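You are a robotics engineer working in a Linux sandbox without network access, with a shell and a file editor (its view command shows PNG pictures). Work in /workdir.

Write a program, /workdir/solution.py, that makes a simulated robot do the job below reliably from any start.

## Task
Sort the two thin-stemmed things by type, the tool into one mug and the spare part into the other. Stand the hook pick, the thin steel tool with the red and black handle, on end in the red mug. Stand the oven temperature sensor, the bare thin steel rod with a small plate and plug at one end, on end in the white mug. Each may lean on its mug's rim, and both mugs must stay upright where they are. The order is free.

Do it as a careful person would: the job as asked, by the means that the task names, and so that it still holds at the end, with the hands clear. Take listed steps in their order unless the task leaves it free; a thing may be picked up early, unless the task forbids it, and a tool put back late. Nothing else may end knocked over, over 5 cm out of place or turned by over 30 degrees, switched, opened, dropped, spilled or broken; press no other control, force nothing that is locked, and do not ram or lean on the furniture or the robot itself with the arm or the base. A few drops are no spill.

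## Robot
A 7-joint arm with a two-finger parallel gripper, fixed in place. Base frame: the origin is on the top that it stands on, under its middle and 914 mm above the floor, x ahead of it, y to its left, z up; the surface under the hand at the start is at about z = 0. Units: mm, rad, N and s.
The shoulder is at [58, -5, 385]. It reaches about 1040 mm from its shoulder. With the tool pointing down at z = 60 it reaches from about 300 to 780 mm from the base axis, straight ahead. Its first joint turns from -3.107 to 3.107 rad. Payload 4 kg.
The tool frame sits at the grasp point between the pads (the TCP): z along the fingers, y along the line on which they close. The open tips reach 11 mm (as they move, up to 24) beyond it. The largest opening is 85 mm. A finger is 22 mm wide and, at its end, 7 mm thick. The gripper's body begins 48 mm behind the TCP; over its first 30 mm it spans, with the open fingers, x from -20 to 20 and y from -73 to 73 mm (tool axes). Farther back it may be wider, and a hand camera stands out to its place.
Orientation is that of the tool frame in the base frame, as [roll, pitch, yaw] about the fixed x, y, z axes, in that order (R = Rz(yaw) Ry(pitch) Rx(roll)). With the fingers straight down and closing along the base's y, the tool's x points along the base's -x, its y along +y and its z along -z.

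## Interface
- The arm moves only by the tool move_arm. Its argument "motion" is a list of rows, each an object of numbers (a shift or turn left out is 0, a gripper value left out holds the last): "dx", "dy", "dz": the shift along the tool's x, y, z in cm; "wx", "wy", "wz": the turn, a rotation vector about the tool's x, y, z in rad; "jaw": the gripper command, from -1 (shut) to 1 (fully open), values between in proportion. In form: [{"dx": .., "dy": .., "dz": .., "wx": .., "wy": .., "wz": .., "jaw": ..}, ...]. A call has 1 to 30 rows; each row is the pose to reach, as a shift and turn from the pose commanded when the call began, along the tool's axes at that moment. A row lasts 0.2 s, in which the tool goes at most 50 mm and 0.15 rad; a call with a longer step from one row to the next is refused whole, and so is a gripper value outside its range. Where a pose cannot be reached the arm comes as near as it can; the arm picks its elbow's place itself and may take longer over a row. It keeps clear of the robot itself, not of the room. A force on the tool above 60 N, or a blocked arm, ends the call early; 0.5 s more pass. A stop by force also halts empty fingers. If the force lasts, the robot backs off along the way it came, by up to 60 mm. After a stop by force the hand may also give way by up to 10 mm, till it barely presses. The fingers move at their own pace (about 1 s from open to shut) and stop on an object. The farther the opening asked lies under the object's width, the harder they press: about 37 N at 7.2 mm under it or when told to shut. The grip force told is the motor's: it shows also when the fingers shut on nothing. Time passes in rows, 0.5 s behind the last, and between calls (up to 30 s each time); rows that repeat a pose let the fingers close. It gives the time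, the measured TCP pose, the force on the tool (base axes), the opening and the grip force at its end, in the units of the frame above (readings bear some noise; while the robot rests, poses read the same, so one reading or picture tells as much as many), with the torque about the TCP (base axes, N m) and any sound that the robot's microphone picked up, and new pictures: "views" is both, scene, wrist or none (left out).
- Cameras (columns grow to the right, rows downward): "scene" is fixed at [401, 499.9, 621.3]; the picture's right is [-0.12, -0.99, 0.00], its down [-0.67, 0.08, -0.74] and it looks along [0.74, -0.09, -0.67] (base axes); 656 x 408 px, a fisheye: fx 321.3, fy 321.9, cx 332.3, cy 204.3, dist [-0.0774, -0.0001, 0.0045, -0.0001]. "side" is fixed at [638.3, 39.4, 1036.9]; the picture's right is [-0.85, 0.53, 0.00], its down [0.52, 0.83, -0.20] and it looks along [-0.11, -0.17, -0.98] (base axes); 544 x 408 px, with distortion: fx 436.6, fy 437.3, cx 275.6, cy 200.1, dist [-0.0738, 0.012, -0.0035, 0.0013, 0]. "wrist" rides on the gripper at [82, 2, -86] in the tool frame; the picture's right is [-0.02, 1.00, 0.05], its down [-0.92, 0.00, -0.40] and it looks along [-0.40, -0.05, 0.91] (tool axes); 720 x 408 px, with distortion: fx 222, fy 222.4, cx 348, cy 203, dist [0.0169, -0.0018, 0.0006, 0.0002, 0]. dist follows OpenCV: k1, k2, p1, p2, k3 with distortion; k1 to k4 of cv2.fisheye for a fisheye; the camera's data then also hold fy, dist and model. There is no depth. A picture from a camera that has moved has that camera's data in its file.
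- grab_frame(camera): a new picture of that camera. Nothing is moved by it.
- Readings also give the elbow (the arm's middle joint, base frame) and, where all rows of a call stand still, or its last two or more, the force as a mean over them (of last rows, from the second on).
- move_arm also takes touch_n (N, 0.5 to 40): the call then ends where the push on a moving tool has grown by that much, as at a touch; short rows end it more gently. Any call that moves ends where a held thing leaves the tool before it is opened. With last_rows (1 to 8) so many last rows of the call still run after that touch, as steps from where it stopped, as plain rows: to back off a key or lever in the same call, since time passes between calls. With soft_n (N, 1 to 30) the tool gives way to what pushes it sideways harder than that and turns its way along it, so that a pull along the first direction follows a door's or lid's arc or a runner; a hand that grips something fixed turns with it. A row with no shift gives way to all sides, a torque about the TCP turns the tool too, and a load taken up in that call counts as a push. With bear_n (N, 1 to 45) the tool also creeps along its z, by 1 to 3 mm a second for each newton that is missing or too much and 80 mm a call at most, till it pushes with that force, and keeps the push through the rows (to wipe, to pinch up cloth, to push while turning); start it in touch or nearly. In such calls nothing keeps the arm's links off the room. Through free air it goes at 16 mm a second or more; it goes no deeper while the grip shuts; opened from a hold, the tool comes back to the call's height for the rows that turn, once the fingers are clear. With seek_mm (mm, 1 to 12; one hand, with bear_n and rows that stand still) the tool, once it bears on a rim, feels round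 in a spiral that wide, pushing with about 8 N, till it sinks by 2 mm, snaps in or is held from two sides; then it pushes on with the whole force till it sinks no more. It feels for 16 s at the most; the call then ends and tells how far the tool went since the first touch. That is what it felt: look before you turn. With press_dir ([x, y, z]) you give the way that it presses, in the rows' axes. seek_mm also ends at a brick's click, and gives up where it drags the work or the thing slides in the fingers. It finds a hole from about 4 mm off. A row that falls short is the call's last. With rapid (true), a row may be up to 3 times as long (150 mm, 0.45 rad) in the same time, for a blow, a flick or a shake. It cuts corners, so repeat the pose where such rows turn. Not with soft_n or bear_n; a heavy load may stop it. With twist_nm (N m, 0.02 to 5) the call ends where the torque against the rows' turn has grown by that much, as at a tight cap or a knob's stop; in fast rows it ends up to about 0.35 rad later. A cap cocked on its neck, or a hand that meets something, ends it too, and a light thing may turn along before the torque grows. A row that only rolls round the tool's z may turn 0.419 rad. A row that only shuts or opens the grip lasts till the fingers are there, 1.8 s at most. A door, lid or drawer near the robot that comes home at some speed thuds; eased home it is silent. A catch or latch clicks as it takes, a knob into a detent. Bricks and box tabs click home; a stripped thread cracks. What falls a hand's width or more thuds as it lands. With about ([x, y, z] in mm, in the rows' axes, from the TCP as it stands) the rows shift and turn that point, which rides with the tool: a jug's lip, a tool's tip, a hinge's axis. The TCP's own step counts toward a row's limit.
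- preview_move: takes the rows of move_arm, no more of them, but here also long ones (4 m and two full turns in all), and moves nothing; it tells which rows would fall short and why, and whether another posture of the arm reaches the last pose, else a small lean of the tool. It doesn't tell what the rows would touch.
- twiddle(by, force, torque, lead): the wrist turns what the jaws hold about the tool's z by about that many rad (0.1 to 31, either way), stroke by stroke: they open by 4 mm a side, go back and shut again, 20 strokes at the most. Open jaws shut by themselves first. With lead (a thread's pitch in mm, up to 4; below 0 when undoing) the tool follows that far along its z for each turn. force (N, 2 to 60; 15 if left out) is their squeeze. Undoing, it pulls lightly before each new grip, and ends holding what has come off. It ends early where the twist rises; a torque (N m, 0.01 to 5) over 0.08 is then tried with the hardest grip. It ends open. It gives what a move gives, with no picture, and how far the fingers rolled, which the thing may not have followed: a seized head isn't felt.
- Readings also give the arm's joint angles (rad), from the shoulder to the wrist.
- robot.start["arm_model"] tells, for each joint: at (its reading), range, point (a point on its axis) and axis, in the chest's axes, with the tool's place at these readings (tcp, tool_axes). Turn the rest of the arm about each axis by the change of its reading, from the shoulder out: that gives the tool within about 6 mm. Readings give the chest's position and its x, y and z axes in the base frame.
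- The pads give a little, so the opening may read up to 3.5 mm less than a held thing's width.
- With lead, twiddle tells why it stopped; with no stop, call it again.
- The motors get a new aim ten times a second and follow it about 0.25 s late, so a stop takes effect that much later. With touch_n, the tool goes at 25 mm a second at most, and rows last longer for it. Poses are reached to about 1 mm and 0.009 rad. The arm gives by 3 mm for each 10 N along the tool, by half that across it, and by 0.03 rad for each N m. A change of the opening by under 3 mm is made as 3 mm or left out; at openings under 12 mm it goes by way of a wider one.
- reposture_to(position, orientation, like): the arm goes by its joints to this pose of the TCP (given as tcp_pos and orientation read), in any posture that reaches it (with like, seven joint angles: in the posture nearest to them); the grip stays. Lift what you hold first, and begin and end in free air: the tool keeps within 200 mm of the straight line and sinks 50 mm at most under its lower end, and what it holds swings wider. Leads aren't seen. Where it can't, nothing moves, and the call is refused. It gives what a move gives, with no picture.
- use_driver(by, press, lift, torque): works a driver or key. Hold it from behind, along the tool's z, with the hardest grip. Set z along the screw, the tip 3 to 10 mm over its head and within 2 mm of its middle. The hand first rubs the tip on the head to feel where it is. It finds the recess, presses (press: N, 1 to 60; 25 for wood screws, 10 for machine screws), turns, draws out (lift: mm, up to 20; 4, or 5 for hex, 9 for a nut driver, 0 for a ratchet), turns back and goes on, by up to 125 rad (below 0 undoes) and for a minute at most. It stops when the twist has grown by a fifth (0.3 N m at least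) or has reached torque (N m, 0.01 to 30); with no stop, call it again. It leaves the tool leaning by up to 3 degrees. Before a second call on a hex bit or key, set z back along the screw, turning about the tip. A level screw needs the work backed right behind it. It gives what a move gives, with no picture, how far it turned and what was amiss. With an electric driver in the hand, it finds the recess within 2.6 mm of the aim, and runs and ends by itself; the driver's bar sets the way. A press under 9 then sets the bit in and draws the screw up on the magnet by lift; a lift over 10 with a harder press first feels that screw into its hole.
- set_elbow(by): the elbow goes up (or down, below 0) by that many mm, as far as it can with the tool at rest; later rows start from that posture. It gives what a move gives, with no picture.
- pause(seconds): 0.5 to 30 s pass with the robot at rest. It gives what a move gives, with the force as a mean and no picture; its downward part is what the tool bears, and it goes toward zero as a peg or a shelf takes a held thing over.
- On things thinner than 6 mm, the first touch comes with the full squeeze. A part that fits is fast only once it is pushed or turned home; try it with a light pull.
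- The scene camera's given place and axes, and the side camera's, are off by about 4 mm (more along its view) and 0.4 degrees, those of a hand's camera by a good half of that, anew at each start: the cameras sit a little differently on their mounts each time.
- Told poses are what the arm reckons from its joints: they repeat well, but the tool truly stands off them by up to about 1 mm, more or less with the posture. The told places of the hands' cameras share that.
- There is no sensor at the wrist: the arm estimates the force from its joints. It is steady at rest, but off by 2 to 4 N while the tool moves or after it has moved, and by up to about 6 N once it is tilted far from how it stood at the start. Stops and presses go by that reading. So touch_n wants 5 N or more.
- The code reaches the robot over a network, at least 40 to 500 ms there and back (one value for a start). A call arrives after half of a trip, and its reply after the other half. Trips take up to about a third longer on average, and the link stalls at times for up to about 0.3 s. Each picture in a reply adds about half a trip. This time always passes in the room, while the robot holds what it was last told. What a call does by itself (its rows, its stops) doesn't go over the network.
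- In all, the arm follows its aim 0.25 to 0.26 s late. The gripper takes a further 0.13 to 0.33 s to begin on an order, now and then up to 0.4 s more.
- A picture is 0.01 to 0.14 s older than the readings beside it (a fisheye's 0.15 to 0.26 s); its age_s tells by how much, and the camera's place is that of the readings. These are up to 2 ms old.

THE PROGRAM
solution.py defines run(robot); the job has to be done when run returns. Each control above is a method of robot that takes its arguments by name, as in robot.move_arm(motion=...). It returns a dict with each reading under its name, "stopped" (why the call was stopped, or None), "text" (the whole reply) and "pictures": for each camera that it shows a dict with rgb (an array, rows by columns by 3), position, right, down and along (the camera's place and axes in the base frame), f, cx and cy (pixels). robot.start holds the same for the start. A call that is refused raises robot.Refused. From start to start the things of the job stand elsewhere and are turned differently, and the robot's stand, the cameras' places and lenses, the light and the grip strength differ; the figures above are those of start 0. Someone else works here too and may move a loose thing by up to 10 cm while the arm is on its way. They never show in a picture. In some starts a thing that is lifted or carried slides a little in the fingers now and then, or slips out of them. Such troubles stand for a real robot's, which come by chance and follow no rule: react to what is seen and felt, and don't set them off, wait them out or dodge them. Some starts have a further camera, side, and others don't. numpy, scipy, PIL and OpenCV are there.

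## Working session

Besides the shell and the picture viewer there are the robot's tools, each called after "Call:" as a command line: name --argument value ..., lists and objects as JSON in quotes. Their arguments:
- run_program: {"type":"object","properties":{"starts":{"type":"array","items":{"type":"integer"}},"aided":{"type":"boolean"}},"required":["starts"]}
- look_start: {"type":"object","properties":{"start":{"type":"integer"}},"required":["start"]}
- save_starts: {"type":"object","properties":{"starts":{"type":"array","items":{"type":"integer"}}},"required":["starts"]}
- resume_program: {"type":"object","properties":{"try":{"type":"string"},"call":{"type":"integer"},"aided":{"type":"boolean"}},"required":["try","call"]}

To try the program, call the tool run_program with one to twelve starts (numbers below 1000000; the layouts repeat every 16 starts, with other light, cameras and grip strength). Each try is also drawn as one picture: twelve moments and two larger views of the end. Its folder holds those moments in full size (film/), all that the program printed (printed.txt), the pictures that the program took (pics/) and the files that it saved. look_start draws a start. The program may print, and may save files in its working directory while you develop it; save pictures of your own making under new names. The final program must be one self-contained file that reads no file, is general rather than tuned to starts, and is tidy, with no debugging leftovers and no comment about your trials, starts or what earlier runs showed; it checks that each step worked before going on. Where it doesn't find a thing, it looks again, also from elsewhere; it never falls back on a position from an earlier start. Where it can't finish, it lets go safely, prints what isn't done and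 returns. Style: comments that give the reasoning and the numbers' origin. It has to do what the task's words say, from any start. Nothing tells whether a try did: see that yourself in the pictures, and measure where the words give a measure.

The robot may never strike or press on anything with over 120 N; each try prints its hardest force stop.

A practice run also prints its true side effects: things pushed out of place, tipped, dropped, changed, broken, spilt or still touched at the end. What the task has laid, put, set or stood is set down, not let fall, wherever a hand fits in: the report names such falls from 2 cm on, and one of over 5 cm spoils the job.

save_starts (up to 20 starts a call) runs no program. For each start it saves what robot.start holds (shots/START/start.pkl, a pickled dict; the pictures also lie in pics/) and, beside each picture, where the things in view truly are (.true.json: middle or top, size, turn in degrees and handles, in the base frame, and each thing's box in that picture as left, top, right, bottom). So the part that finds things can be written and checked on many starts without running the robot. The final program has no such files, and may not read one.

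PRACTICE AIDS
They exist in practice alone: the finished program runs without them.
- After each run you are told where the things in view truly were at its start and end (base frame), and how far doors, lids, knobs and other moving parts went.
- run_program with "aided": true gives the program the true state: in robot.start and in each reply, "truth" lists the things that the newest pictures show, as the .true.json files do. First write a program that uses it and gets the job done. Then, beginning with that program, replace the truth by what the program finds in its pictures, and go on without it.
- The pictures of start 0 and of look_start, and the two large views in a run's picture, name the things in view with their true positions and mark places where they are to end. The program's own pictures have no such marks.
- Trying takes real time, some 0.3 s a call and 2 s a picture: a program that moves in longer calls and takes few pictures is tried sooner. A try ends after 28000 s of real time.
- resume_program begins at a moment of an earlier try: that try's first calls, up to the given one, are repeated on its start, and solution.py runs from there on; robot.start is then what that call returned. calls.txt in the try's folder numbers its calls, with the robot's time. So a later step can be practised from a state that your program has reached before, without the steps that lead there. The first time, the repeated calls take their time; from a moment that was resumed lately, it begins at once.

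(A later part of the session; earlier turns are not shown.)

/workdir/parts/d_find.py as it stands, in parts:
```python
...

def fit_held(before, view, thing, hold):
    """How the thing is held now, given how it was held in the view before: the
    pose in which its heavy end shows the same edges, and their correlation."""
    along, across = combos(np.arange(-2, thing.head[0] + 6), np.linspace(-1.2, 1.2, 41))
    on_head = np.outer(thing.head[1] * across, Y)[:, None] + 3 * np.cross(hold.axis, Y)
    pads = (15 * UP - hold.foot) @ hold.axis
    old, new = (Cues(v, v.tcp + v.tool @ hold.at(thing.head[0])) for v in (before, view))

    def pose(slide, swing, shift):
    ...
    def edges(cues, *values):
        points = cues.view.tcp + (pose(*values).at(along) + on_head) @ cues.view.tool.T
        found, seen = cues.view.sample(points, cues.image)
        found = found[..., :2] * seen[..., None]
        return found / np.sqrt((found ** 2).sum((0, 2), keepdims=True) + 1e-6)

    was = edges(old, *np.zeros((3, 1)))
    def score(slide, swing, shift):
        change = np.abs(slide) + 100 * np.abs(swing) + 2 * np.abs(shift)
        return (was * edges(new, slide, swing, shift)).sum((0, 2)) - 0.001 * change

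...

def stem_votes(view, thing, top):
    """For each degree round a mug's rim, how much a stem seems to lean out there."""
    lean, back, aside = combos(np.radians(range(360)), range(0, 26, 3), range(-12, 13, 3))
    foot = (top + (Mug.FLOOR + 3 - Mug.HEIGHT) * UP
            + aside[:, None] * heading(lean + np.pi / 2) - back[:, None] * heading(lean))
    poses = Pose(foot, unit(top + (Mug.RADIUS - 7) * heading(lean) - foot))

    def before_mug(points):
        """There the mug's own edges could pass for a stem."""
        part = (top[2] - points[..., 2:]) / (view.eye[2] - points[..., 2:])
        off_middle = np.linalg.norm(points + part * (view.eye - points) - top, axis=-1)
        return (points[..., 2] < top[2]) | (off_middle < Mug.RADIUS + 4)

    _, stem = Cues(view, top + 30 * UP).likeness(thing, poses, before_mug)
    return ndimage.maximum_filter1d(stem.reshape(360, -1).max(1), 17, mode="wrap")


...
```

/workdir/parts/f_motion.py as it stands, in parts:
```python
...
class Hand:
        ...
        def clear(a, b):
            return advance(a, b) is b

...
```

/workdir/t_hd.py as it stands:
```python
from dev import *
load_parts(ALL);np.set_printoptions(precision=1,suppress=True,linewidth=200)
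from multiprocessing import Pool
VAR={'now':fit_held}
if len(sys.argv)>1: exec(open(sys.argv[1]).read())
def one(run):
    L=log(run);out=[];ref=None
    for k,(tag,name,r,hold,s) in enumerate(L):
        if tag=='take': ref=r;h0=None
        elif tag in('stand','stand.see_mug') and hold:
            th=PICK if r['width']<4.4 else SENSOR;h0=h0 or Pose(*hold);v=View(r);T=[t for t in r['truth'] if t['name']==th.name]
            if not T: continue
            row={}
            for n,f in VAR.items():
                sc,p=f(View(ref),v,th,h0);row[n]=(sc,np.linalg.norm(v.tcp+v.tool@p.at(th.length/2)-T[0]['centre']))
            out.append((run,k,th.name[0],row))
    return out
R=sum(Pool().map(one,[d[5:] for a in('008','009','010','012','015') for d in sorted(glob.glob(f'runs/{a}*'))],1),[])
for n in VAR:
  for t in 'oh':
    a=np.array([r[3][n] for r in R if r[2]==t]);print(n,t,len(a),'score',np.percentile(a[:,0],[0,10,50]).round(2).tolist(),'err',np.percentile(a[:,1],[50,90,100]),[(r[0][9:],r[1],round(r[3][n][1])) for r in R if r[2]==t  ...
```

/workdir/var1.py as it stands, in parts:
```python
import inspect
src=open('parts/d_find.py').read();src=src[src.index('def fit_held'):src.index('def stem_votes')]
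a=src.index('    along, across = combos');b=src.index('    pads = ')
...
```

```bash
cd /workdir && export OMP_NUM_THREADS=1 OPENBLAS_NUM_THREADS=1 && cat > var2.py <<'EOF'
VAR.clear()
src=open('parts/d_find.py').read();src=src[src.index('def fit_held'):src.index('def stem_votes')]
def make(name,slide,swing,split):
    s=src.replace('np.abs(slide) + 100 *',f'{slide} * np.abs(slide) + {swing} *')
    if split: s=s.replace('''        found = found[..., :2] * seen[..., None]
        return found / np.sqrt((found ** 2).sum((0, 2), keepdims=True) + 1e-6)
''','''        found = np.maximum(found[..., :1] * np.float32([1, -1]), 0) * seen[..., None]
        found = (found - found.sum(0) / np.maximum(seen.sum(0), 1)[:, None]) * seen[..., None]
        return found / np.sqrt(2 * (found ** 2).sum(0) + 1e-6)
''')
    g=dict(globals());exec(s,g);VAR[name]=g['fit_held']
make('s5',5,100,0);make('s5w200',5,200,0);make('split',1,100,1);make('split5',5,150,1)
EOF
time python t_hd.py var2.py
```

```text
s5 o 77 score [0.26, 0.33, 0.52] err [2.3 4.4 9.4] [('4', 7, 7), ('4', 8, 9), ('53', 34, 7)]
s5 h 71 score [0.55, 0.65, 0.77] err [3.2 4.9 7.6] [('53', 26, 8), ('53', 27, 7)]
s5w200 o 77 score [0.25, 0.31, 0.52] err [2.4 4.4 9.4] [('4', 7, 7), ('4', 8, 9)]
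s5w200 h 71 score [0.54, 0.65, 0.76] err [3.6 5.4 7.8] [('53', 26, 8), ('53', 27, 7)]
split o 77 score [0.24, 0.31, 0.52] err [ 2.9  7.9 14.5] [('7', 13, 12), ('7', 14, 9), ('7', 15, 9), ('4', 13, 11), ('4', 7, 7), ('4', 8, 11), ('53', 11, 14), ('53', 13, 14), ('53', 34, 9)]
split h 71 score [0.29, 0.48, 0.66] err [3.1 5.3 7.5] [('5037', 49, 7), ('53', 26, 7)]
split5 o 77 score [0.21, 0.29, 0.51] err [2.5 4.7 9.9] [('7', 13, 10), ('4', 7, 7), ('4', 8, 9), ('53', 34, 7)]
split5 h 71 score [0.29, 0.48, 0.66] err [3.3 5.3 8.8] [('15', 21, 9), ('53', 26, 7)]
real	2m45.362s
user	4m46.957s
sys	0m32.838s
```

```bash
cd /workdir && grep -n "change" parts/d_find.py && grep -n "0.25" parts/h_job.py && cat build.sh && wc -l parts/*.py
```

```text
175:        change = np.abs(slide) + 100 * np.abs(swing) + 2 * np.abs(shift)
176:        return (was * edges(new, slide, swing, shift)).sum((0, 2)) - 0.001 * change
261:    # Even a deep shadow changes by under 5 % a pixel and keeps a quarter of the light.
178:        if score < 0.25:  # unrelated edges may correlate as much
cd /workdir; cat parts/{a_head,b_view,c_things,d_find,e_arm,f_motion,g_plan,h_job}.py > solution.py
[ "$1" = debug ] && cat parts/x_debug.py >> solution.py
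python -m py_compile solution.py && wc -l solution.py
   54 parts/a_head.py
  136 parts/b_view.py
   78 parts/c_things.py
  319 parts/d_find.py
  188 parts/e_arm.py
  263 parts/f_motion.py
  215 parts/g_plan.py
  299 parts/h_job.py
   38 parts/kin0.py
   83 parts/x_aided1.py
   97 parts/x_aided2.py
   65 parts/x_debug.py
   19 parts/x_truth.py
 1854 total
```

```bash
cd /workdir && cat parts/a_head.py parts/b_view.py parts/c_things.py
```

```text
"""Stand the hook pick in the red mug and the oven sensor in the white mug.

Each thing is taken by its thin stem and stood heavy end down, which keeps its
weight inside the mug. All seeing is done with the wrist camera, the only one
that can always be pointed at the work. Units are mm, rad and N, in the base
frame unless a comment says otherwise.
"""
import contextlib
import itertools
from dataclasses import dataclass, replace
from types import SimpleNamespace

import cv2
import numpy as np
from scipy import ndimage
from scipy.spatial.distance import cdist
from scipy.spatial.transform import Rotation

X, Y, UP = np.eye(3)


class Setback(Exception):
    """A step did not work out; the job surveys the counter again and carries on."""


class Astray(Setback):
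    """Only the thing in work is not where it should be, so only it is looked for."""


def unit(v):
    v = np.asarray(v, float)
    return v / np.linalg.norm(v, axis=-1, keepdims=True)


def spin(axis, angle):
    """Rotation matrices about one unit axis, for one angle or many."""
    k = np.cross(np.eye(3), axis)
    angle = np.asarray(angle, float)[..., None, None]
    return np.eye(3) + np.sin(angle) * k + (1 - np.cos(angle)) * (k @ k)


def heading(yaw):
    return np.stack([np.cos(yaw), np.sin(yaw), np.zeros_like(yaw)], -1)


def combos(*choices):
    """Every combination of the choices, as one flat array for each."""
    return [g.ravel() for g in np.meshgrid(*choices, indexing="ij")]


def disk(radius):
    return cv2.getStructuringElement(cv2.MORPH_ELLIPSE, (2 * radius + 1,) * 2)


# ------------------------------------------------------------------ pictures

class View:
    """A wrist picture, scaled so that the white counter reads 1, 1, 1."""

    def __init__(self, reading):
        pic = reading["pictures"]["wrist"]
        self.eye = np.array(pic["position"], float)
        self.axes = np.array([pic["right"], pic["down"], pic["along"]], float)
        self.focal = np.array([pic["f"], pic.get("fy", pic["f"])])
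        self.middle = np.array([pic["cx"], pic["cy"]])
        self.dist = np.array(pic.get("dist", np.zeros(5)), float)
        self.tcp, self.tool = tool_pose(reading)
        rgb = np.asarray(pic["rgb"], np.float32)
        self.size = np.array(rgb.shape[1::-1])
        # The counter is the palest thing: take the palest 5 % of the pixels.
        pale = rgb.min(2)
        self.rgb = rgb / np.median(rgb[pale >= np.percentile(pale, 95)], 0)
        self.clear = self._beside_fingers(reading["width"])

    def _beside_fingers(self, opening):
        """1 where the room shows, 0 where the hand is in the way."""
        clear = np.ones(self.rgb.shape[:2], np.float32)
        for block in finger_blocks(opening):
            corners = self.project(self.tcp + block @ self.tool.T, limit=np.inf)
            cv2.fillConvexPoly(clear, cv2.convexHull(np.int32(corners.round())), 0)
        return clear

    def project(self, points, limit=4.0):
        """Pixels of points; those behind or far beside the lens fall outside."""
        local = (points - self.eye) @ self.axes.T
        depth = np.maximum(local[..., 2], 1e-3)
        x, y = local[..., 0] / depth, local[..., 1] / depth
        outside = x * x + y * y > limit
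        r2 = np.minimum(x * x + y * y, 4.0)
        k1, k2, p1, p2, k3 = self.dist
        gain = 1 + r2 * (k1 + r2 * (k2 + r2 * k3))
        bent = np.stack([x * gain + 2 * p1 * x * y + p2 * (r2 + 2 * x * x),
                         y * gain + 2 * p2 * x * y + p1 * (r2 + 2 * y * y)], -1)
        return np.where(outside[..., None], -99.0, bent * self.focal + self.middle)

    def sample(self, points, image=None):
        """The colours at a 2-D array of points, and which of them are in sight."""
        pixels = self.project(points).astype(np.float32)
        values = cv2.remap(self.rgb if image is None else image, pixels, None,
                           cv2.INTER_LINEAR, borderMode=cv2.BORDER_REPLICATE)
        return values, cv2.remap(self.clear, pixels, None, cv2.INTER_LINEAR) > 0.99


def tool_pose(reading):
    return (np.array(reading["tcp_pos"], float),
            Rotation.from_euler("xyz", reading["orientation"]).as_matrix())


def tip_reach(opening):
    """How far the tips lie beyond the TCP: 24 shut, 11 open, on an arc between."""
    return 24 - 13 * (max(opening, 0) / 85) ** 2


def finger_blocks(opening):
    """Corners (tool frame) of convex blocks that cover the hand in the picture."""
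    def section(half_x, inner, outer, z):
        return [(x, y, z) for x in (-half_x, half_x) for y in (inner, outer)]

    gap, tip = opening / 2, tip_reach(opening)
    pad = section(14, gap - 2.5, gap + 10, tip + 2) + section(14, gap - 2.5, gap + 17, tip - 38)
    link = section(21, gap - 5, gap + 30, tip - 36) + section(22, 4, 76, -75)
    palm = section(40, -40, 40, -72) + section(22, -26, 26, -47)
    return [np.array(b) * (1, side, 1) for b in (pad, link, palm) for side in (-1, 1)]


def saturation(rgb):
    return 1 - rgb.min(-1) / np.maximum(rgb.max(-1), 1e-3)


def redness(rgb):
    """1 for red, 0 for grey, yellow and brass."""
    return np.clip(4 * (rgb[..., 0] - rgb[..., 1]) / (rgb[..., 0] + 0.1) - 1, 0, 1)


def is_white(rgb):
    return (rgb.min(-1) > 0.38) & (saturation(rgb) < 0.25)


def level_grid(centre, half_x, half_y, step, yaw=0.0):
    """Points on a level plane, columns along the heading yaw and rows across it."""
    x, y = np.meshgrid(np.arange(-half_x, half_x + step / 2, step),
                       np.arange(-half_y, half_y + step / 2, step))
    return centre + x[..., None] * heading(yaw) + y[..., None] * heading(yaw + np.pi / 2)


def find_front_edge(views, height):
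    """(yaw, distance from the origin) of the line where white counter meets wood."""
    grid = level_grid(np.array([450, 0, height]), 650, 900, 3)
    border, white_area = [], []
    for view in views:
        rgb, seen = view.sample(grid, cv2.GaussianBlur(view.rgb, (0, 0), 0.8))
        white = cv2.morphologyEx(np.uint8(is_white(rgb) & seen), cv2.MORPH_OPEN, disk(2))
        outline = white > cv2.erode(white, disk(1))
        wood = (saturation(rgb) > 0.35) & (rgb.max(-1) > 0.2)
        # A border on wood votes twice, one on anything else that is dark once.
        for beyond in (wood, wood | (rgb.max(-1) < 0.3)):
            beyond = cv2.erode(np.uint8(beyond & seen), disk(1))
            border.append(grid[outline & (cv2.dilate(beyond, disk(4)) > 0)])
        white_area.append(grid[::3, ::3][white[::3, ::3] > 0])
    border, white_area = np.vstack(border), np.vstack(white_area)
    # The robot is clamped to that edge, so the line passes within 400 of it.
    bins = np.arange(0, 480, 2.0)
    best = (0, 0, 0)
    for yaw in np.radians(np.arange(-180, 180, 0.5)):
        out = heading(yaw + np.pi / 2)
        votes = np.convolve(np.histogram(border @ out, bins)[0], np.ones(3), "same")
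        white = np.histogram(white_area @ out, bins)[0].cumsum()
        # White within 60 beyond a line speaks against it.
        score = votes[:200] - 0.5 * (white[30:230] - white[3:203])
        best = max(best, (score.max(), yaw, bins[score.argmax()] + 1))
    score, yaw, distance = best
    if score < 50:
        return None
    on_line = border[np.abs(border @ heading(yaw + np.pi / 2) - distance) < 5]
    slope, distance = np.polyfit(on_line @ heading(yaw), on_line @ heading(yaw + np.pi / 2), 1)
    return yaw + slope, distance


def find_counter_end(views, room):
    """How far along the counter its white top meets the dark range, or None."""
    grid = level_grid(room.to_base((1000, -300, 0)), 450, 280, 2, room.yaw)
    votes = 0.0
    for view in views:
        rgb, seen = view.sample(grid)
        near, far = rgb[:, :-8].mean(-1), rgb[:, 8:].mean(-1)
        votes += (seen[:, :-8] & seen[:, 8:] & (near > 0.4) & (far < 0.55 * near)).mean(0)
    votes = ndimage.gaussian_filter1d(votes, 3)
    return room.to_room(grid[0, votes.argmax() + 4])[0] if votes.max() > 0.4 else None


# -------------------------------------------------------------------- things

@dataclass
class Pose:
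    """Where a thing is: the middle of its heavy end, and the way to its tip."""
    foot: np.ndarray
    axis: np.ndarray

    def at(self, along):
        return self.foot + np.multiply.outer(along, self.axis)

    @property
    def yaw(self):
        return np.arctan2(self.axis[1], self.axis[0])

    @property
    def lies(self):
        return self.axis[2] < 0.5

    def apart(self, other):
        return np.linalg.norm(self.at([20, 125]) - other.at([20, 125]), axis=1).max()


@dataclass(frozen=True)
class Thing:
    """A thing's shape, as measured in close pictures, from its heavy end on."""
    name: str
    mug: str
    length: float
    head: tuple        # length and half width of the heavy end
    stem: float        # radius
    rests: tuple       # height of the axis at foot and tip when it lies
    handholds: tuple   # places where the fingers fit, to shift it on the counter

    def lying(self, x, y, yaw, height):
        """Its pose on the counter with its middle at x, y, for one place or many."""
        axis = unit(heading(yaw) + (self.rests[1] - self.rests[0]) / self.length * UP)
        middle = np.stack([x, y, np.full_like(x, height + np.mean(self.rests))], -1)
        return Pose(middle - self.length / 2 * axis, axis)

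    def radius(self, along):
        return np.where(np.asarray(along) <= self.head[0], self.head[1], self.stem)

    def distance(self, points, pose):
        length, half_width = self.head
        head = line_distance(points, pose.at(half_width / 2), pose.at(length - 4)) - half_width
        return np.minimum(head, line_distance(points, pose.foot, pose.at(self.length)) - 4)


PICK = Thing("hook pick", "red", 217, (88, 10), 1.5, (9.5, 9.0), (40, 110, 130))
SENSOR = Thing("oven temperature sensor", "white", 175, (37, 20), 2.5, (7.4, 4.0),
               (60, 80, 100, 125, 150))

# The impact driver as balls (ahead, up, radius): battery, grip, head, chuck and bit.
DRIVER = [(-28, 25, 34), (18, 25, 34), (-15, 70, 22), (-15, 100, 18), (-13, 130, 18),
          (-8, 162, 24), (-30, 203, 28), (-5, 212, 29), (22, 201, 26), (48, 199, 14),
          (66, 199, 11), (86, 199, 6), (100, 199, 7), (116, 199, 7)]


@dataclass
class Mug:
    top: np.ndarray          # middle of the rim
    handle: float = None     # its heading, where seen

    RADIUS = 39              # outside; the wall is 4 thick
    HEIGHT = 95
    FLOOR = 8

    def distance(self, points):
        body = post_distance(points, self.top, self.RADIUS)
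        below_rim = self.top - 10 * UP
        if self.handle is None:
            return np.minimum(body, post_distance(points, below_rim, self.RADIUS + 38))
        loop = [post_distance(points, below_rim + (self.RADIUS + out) * heading(self.handle), 12)
                for out in (10, 28)]
        return np.min([body, *loop], 0)
```

```bash
cd /workdir && cat parts/d_find.py
```

```text
# ------------------------------------------------------------ finding things

class Cues:
    """What a view shows near a point, in terms that hardly depend on the light:
    edges and their direction, paleness and redness."""

    def __init__(self, view, near):
        self.view = view
        self.pixel = np.linalg.norm(near - view.eye) / view.focal[0]  # its width there
        rgb = cv2.GaussianBlur(view.rgb, (0, 0), max(0.7, 0.5 / self.pixel))
        pale = np.log(rgb[..., 1:].mean(2) + 0.1)
        edges = edge_field(pale)
        # The blurred share lets a search feel an edge from a few mm off.
        edges = 0.6 * edges + 0.6 * cv2.GaussianBlur(edges, (0, 0), max(1.0, 1.5 / self.pixel))
        self.image = np.dstack([edges, pale, redness(rgb)])

    def tube(self, points, direction, radius):
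        """How well edges run along the sides of a tube through each point."""
        run = self.view.project(points + direction) - self.view.project(points)
        angle = 2 * np.arctan2(run[..., 1], run[..., 0])
        side = radius * unit(np.cross(points - self.view.eye, direction))
        sides = (self.view.sample(points + sign * side, self.image) for sign in (-1, 1))
        return sum(seen * (v[..., 0] * np.cos(angle) + v[..., 1] * np.sin(angle))
                   for v, seen in sides)

    def likeness(self, thing, pose, hidden=None):
        """How much the heavy end and the stem look the part in each pose, about 0 to 1."""
        side = unit(np.cross(pose.foot - self.view.eye, pose.axis))
        broad = unit(np.cross(UP, pose.axis))
        ends = self.view.project(pose.at(np.array([40, 100])), limit=np.inf)
        angle = 2 * np.arctan2(*(ends[1] - ends[0]).T[::-1])

        def probe(along, across, rise=None):
            """Mean cues on both sides of the axis: on the outline, or with rise on the plug."""
            along, across = combos(along, np.r_[across, np.negative(across)])
            points = pose.at(along) + np.multiply.outer(across, side if rise is None else broad)
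            points += (rise or 0) * np.cross(pose.axis, broad)
            values, seen = self.view.sample(points, self.image)
            if hidden:
                seen &= ~hidden(points)
            mean = np.einsum("mnc,mn->cn", values, seen) / np.maximum(seen.sum(0), len(along) / 3)
            return SimpleNamespace(lengthwise=mean[0] * np.cos(angle) + mean[1] * np.sin(angle),
                                   busy=mean[2], pale=mean[3], red=mean[4])

        if thing is PICK:  # a dark handle with a narrow neck and a red cap
            body, neck, stem = np.arange(12, 63, 10), (77, 82, 87), np.arange(95, 180, 12)
            outline = (probe(body, 10.3).lengthwise + probe(neck, 7.3).lengthwise
                       - probe((-1, 90), (3.5, 5)).lengthwise)
            dark = (probe(body, 14).pale - probe(body, (2, 7)).pale
                    + probe(neck, 11).pale - probe(neck, 4).pale
                    + probe(95, 5).pale - probe(86, 3).pale)
            head = (0.18 * outline + 0.08 * dark
                    + 0.15 * probe(4, 3).red - 0.5 * probe((66, 74, 82), 2).red)
        else:  # two contacts on a pale plug, and the plate
            stem = np.linspace(48, 171, 11)
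            outline = (probe((7.5, 12.5), 16.3, 7).lengthwise + probe(37.5, 20, 0).lengthwise
                       - 2 * probe((5.5, 14.5), (6, 13), 7).lengthwise
                       - probe((0, 20), (6, 12), 5).lengthwise
                       - probe((36, 38), (9, 17), 7).lengthwise
                       - probe((36, 38), (9, 17), -7).lengthwise)
            head = (0.2 * outline - 0.2 * probe((-14, 52), 13).busy - 0.2 * probe((8, 36), 30).busy
                    - np.maximum(-0.9 - probe((10, 20, 28), (0, 12)).pale, 0))
        # However thin a stem is, the lens puts its two edges over two pixels apart.
        radius = max(thing.stem, 1.2 * self.pixel)
        core = probe(stem, 0.35 * radius)
        darker = np.clip(probe(stem, radius + 3).pale - core.pale, -0.1, 0.5)
        return head, (0.5 * probe(stem, radius).lengthwise + 0.4 * core.lengthwise + 0.5 * darker
                      - 0.6 * probe(stem, (radius + 6, 14)).busy
                      - 0.15 * probe(thing.length + np.array([8, 16, 24]), radius).lengthwise)


def edge_field(pale):
    """Each edge as a narrow ridge about 1 high, whatever its contrast: the cosine
    and sine of its doubled direction, and the ridge itself."""
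    gy, gx = np.gradient(pale)
    edges = np.dstack([gy * gy - gx * gx, -2 * gx * gy, gx * gx + gy * gy])
    # A slope of 2.5 % a pixel lies above the grain and below the pick's faint shaft.
    return edges / (1.5 * cv2.GaussianBlur(edges[..., 2], (0, 0), 2.5)[..., None] + 0.025 ** 2)


def climb(score, seeds, spans):
    """The best score near the seeds, and where. Each value is scanned in turn,
    over a span that shrinks, and after each round the worse seeds drop out."""
    seeds = np.array(seeds, float)
    for size in (1, 0.9, 0.4, 0.15):
        for step in np.diag(spans)[np.flatnonzero(spans)]:
            tries = seeds[:, None] + np.outer(np.linspace(-size, size, 21), step)
            scores = score(*tries.reshape(-1, len(spans)).T).reshape(len(seeds), -1)
            seeds = tries[np.arange(len(seeds)), scores.argmax(1)]
        seeds = seeds[np.argsort(-scores.max(1))[:len(seeds) // 4 + 1]]
    return scores.max(), seeds[0]


def both(head, stem):
    """One score from two, in which the weaker part counts most."""
    return 0.25 * (head + stem) + 0.5 * np.minimum(head, stem)


def narrow_marks(cues, thing, middle, half_size, yaw):
    """x, y and yaw of the likeliest places where something narrow and as long
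    as the thing marks the plain top."""
    pad = int(thing.length / 6)
    grid = level_grid(middle, *np.add(half_size, 3 * pad), 3, yaw)
    values, seen = cues.view.sample(grid, cues.image)
    marked = seen * np.minimum(values[..., 2] + (values[..., 3] < -1), 0.6)
    offsets, turns = level_grid(0, 3 * pad, 3 * pad, 3, yaw), np.radians(np.arange(0, 360, 4))
    votes = []
    for turn in turns:
        along = offsets @ heading(turn) + thing.length / 2
        across = np.abs(offsets @ heading(turn + np.pi / 2))
        on, beside = ((along > 0) * (along < thing.length) * np.maximum(3.5 - np.abs(d), 0)
                      for d in (across, across - thing.radius(along) - 13))
        kernel = on / on.sum() - 0.8 * beside / beside.sum()
        votes.append(cv2.filter2D(marked, -1, kernel)[pad:-pad, pad:-pad])
    votes = np.array(votes)
    peaks = np.argwhere(votes == ndimage.maximum_filter(votes, 5))
    turn, row, column = peaks[np.argsort(-votes[tuple(peaks.T)])[:150]].T
    return np.c_[grid[row + pad, column + pad, :2], turns[turn]]


def fit_lying(view, thing, room, near=None):
    """The score and pose of the best match on the counter. With near, the search
    keeps to where the thing may have been pushed from that pose."""
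    middle, half_size = room.to_base((room.end / 2 + 50, -300, 7)), (room.end / 2 - 50, 300)
    if near:
        middle, half_size = near.at(thing.length / 2), (120, 120)
    cues = Cues(view, middle)
    seeds = narrow_marks(cues, thing, middle, half_size, room.yaw)
    if near:
        seeds[-1] = *middle[:2], near.yaw

    def pose(x, y, yaw, tip, foot, slide):
        """A seed with either half swung aside, and slid along itself."""
        shift = heading(yaw).T * slide + heading(yaw + np.pi / 2).T * (tip + foot) / 2
        return thing.lying(x + shift[0], y + shift[1], yaw + (tip - foot) / 120, room.height)

    score, values = climb(lambda *values: both(*cues.likeness(thing, pose(*values))),
                          np.pad(seeds, ((0, 0), (0, 3))), (0, 0, 0, 8, 8, 26))
    return score, pose(*values)


def find_leads(views, thing, room):
    """The poses that the views make out for the thing, those that agree most first."""
    fits, leads = [fit_lying(view, thing, room) for view in views], []
    while fits:
        support = [sum(score for score, other in fits if other.apart(pose) < 30)
                   for _, pose in fits]
        leads.append(fits[np.argmax(support)][1])
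        fits = [(score, pose) for score, pose in fits if pose.apart(leads[-1]) >= 30]
    return leads


def fit_held(before, view, thing, hold):
    """How the thing is held now, given how it was held in the view before: the
    pose in which its heavy end shows the same edges, and their correlation."""
    along, across = combos(np.arange(-2, thing.head[0] + 6), np.linspace(-1.2, 1.2, 41))
    on_head = np.outer(thing.head[1] * across, Y)[:, None] + 3 * np.cross(hold.axis, Y)
    pads = (15 * UP - hold.foot) @ hold.axis
    old, new = (Cues(v, v.tcp + v.tool @ hold.at(thing.head[0])) for v in (before, view))

    def pose(slide, swing, shift):
        axis = spin(Y, swing) @ hold.axis
        pivot = hold.at(pads) + np.multiply.outer(shift, np.cross(hold.axis, Y))
        return Pose(pivot + (axis.T * (slide - pads)).T, axis)

    def edges(cues, *values):
        points = cues.view.tcp + (pose(*values).at(along) + on_head) @ cues.view.tool.T
        found, seen = cues.view.sample(points, cues.image)
        found = found[..., :2] * seen[..., None]
        return found / np.sqrt((found ** 2).sum((0, 2), keepdims=True) + 1e-6)

    was = edges(old, *np.zeros((3, 1)))

    def score(slide, swing, shift):
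        change = np.abs(slide) + 100 * np.abs(swing) + 2 * np.abs(shift)
        return (was * edges(new, slide, swing, shift)).sum((0, 2)) - 0.001 * change

    # Slide and swing look much alike, so they are searched together on ever finer grids.
    values = np.zeros(3)
    for step, counts in ((2.5, (8, 10, 0)), (1.0, (3, 3, 3)), (0.5, (3, 3, 3))):
        offsets = np.c_[tuple(combos(*(range(-n, n + 1) for n in counts)))]
        tries = values + step * offsets * (1, 0.02, 1.5)
        scores = score(*tries.T)
        values = tries[scores.argmax()]
    return scores.max(), pose(*values)


def stem_votes(view, thing, top):
    """For each degree round a mug's rim, how much a stem seems to lean out there."""
    lean, back, aside = combos(np.radians(range(360)), range(0, 26, 3), range(-12, 13, 3))
    foot = (top + (Mug.FLOOR + 3 - Mug.HEIGHT) * UP
            + aside[:, None] * heading(lean + np.pi / 2) - back[:, None] * heading(lean))
    poses = Pose(foot, unit(top + (Mug.RADIUS - 7) * heading(lean) - foot))

    def before_mug(points):
        """There the mug's own edges could pass for a stem."""
        part = (top[2] - points[..., 2:]) / (view.eye[2] - points[..., 2:])
        off_middle = np.linalg.norm(points + part * (view.eye - points) - top, axis=-1)
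        return (points[..., 2] < top[2]) | (off_middle < Mug.RADIUS + 4)

    _, stem = Cues(view, top + 30 * UP).likeness(thing, poses, before_mug)
    return ndimage.maximum_filter1d(stem.reshape(360, -1).max(1), 17, mode="wrap")


def rim_votes(view, grid, step):
    """For each point of a level grid, how much of a mug's rim shows round it."""
    pale, seen = view.sample(grid, np.log(view.rgb[..., 1] + 0.1))
    edges = edge_field(cv2.GaussianBlur(pale, (0, 0), 0.8))
    edges *= cv2.erode(np.uint8(seen), disk(2))[..., None]
    x, y, _ = level_grid(0, 48, 48, step).transpose(2, 0, 1)
    ring, angle = np.exp(-((np.hypot(x, y) - Mug.RADIUS + 2) / 4) ** 2), 2 * np.arctan2(y, x)
    return -(cv2.filter2D(edges[..., 0], -1, ring * np.cos(angle))
             + cv2.filter2D(edges[..., 1], -1, ring * np.sin(angle))) / ring.sum()


def find_rims(views, middle, half_size, yaw=0.0, rises=(0,)):
    """The middles of the mugs' rims, the clearest first. Views agree on a rim only
    at its true height, so that is searched too, as rises over middle."""
    grids = np.array([level_grid(middle + rise * UP, *half_size, 1.5, yaw) for rise in rises])
    votes = np.array([[rim_votes(view, grid, 1.5) for grid in grids] for view in views])
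    votes = np.sort(votes, 0)[-3:].mean(0)  # it may be hidden in the other views
    rims = []
    while votes.max() > 0.3:  # half of what a rim in full view scores
        best = np.unravel_index(votes.argmax(), votes.shape)
        rims.append(grids[best])
        votes[:, np.linalg.norm(grids[best[0]] - grids[best], axis=-1) < 70] = 0
    return rims


def find_mugs(views, room):
    """Both mugs by colour, or None."""
    rims = find_rims(views, room.to_base((room.end / 2 + 50, -300, Mug.HEIGHT)),
                     (room.end / 2 - 50, 340), room.yaw, range(-21, 19, 3))
    turns = np.radians(np.arange(0, 360, 2))
    out, arc = heading(turns), np.radians(np.arange(-30, 76, 15))[:, None, None]
    mugs, reds = [], []
    for top in rims[:2]:
        wall = top + Mug.RADIUS * out - np.arange(20, 81, 20)[:, None, None] * UP
        # The handle is half a ring, 32 in radius and 13 thick, round a point 45 under the rim.
        loop = top + Mug.RADIUS * out - 45 * UP + 32 * (np.cos(arc) * out + np.sin(arc) * UP)
        red, handle = 0, 0
        for view in views:
            cues = Cues(view, top)
            values, seen = view.sample(wall, cues.image)
            red += (values[..., 4] * seen * (out @ (view.eye - top) > Mug.RADIUS)).mean()
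            rays = loop + np.multiply.outer(range(10, 91, 10), unit(view.eye - loop))
            shows = (post_distance(rays, top, Mug.RADIUS + 3) > 0).all(0)
            handle += (shows * cues.tube(loop, np.cos(arc) * UP - np.sin(arc) * out, 6.5)).sum(0)
        mugs.append(Mug(top, turns[ndimage.gaussian_filter1d(handle, 2, mode="wrap").argmax()]))
        reds.append(red)
    if len(mugs) < 2 or max(reds) < 2 * min(reds):
        return None
    return {"red": mugs[np.argmax(reds)], "white": mugs[np.argmin(reds)]}


def bare_counter(view):
    """Where the picture shows the bare top. Shadows and patches of lamplight fade
    into its white, whereas things are set off from it by an edge."""
    rgb = cv2.GaussianBlur(view.rgb, (0, 0), 1.0)
    slope = np.hypot(*np.gradient(np.log(rgb.min(2) + 0.25)))
    # Even a deep shadow changes by under 5 % a pixel and keeps a quarter of the light.
    smooth = np.uint8((slope < 0.05) & (rgb.max(2) > 0.27))
    smooth = cv2.morphologyEx(smooth, cv2.MORPH_OPEN, disk(1))
    _, patches = cv2.connectedComponents(smooth, connectivity=4)
    bare = smooth * (np.bincount(patches.ravel(), is_white(rgb).ravel()) > 150)[patches]
    return cv2.dilate(bare, disk(1))


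def find_driver(views, room):
    """The balls (middle, radius) of the black impact driver, if it stands there."""
    solid = np.array([(x, y, z) for x, z, r in DRIVER for y in (-0.6 * r, 0.6 * r)])
    beside = np.array([(x, y, z) for x, z, r in DRIVER for y in (-1.3 * r - 7, 1.3 * r + 7)])
    collar = [(95, y, 199) for y in (-18, 0, 18)]  # red, on its bit
    points = np.vstack([collar, solid, beside])
    images = [cv2.GaussianBlur(np.dstack([view.rgb.max(2) < 0.33, redness(view.rgb)]), (0, 0), 1.5)
              for view in views]

    def score(x, y, yaw):
        placed = np.c_[x, y, np.full_like(x, room.height)][:, None] + points @ spin(UP, -yaw)
        total = 0
        for view, image in zip(views, images):
            values, seen = view.sample(placed, image)
            dark, around = np.split(values[:, 3:, 0], 2, axis=1)
            both_seen = np.minimum(*np.split(seen[:, 3:], 2, axis=1))
            total += (both_seen * (1.5 * dark - around - 0.5)).mean(1)
            total += 0.15 * seen[:, 1] * (values[:, :3, 1] @ (-1, 2, -1))
        return total / len(views)

    # The search begins at the darkest spots at the battery's height.
    half = room.end / 2 - 100
    grid = level_grid(room.to_base((room.end - half, -250, 30)), half, 250, 12, room.yaw)
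    bare = sum(np.prod(view.sample(grid, 1 - image[..., 0]), 0)
               for view, image in zip(views, images))
    spots = grid.reshape(-1, 3)[np.argsort(bare, None)[:300]]
    spot, yaw = combos(range(len(spots)), np.radians(np.arange(0, 360, 15)))
    seeds = np.c_[spots[spot, :2], yaw]
    best, (x, y, yaw) = climb(score, seeds[np.argsort(-score(*seeds.T))[:40]], (12, 12, 0.25))
    return [((x, y, room.height + up) + ahead * heading(yaw), radius)
            for ahead, up, radius in DRIVER if best > 0.1]


def map_clutter(views, room):
    """Which cells over the counter are filled. Columns rise from the top for as
    long as no view sees the bare top through them. The driver overhangs, so it
    is put in by its shape."""
    cells = room.cells()
    sightings, free = 0, False
    for view in views:
        bare, seen = view.sample(cells.reshape(len(cells), -1, 3), bare_counter(view))
        free |= seen & (bare > 0)
        sightings += seen
    filled = np.logical_and.accumulate((~free & (sightings > 1)).reshape(cells.shape[:3]), axis=2)
    for mug in room.mugs.values():  # their shape is known better than this map could tell
        filled &= post_distance(cells, mug.top + 200 * UP, mug.RADIUS + 14) > 0
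    for middle, radius in find_driver(views, room):
        filled |= np.linalg.norm(cells - middle, axis=-1) < radius + 3
    return filled
```

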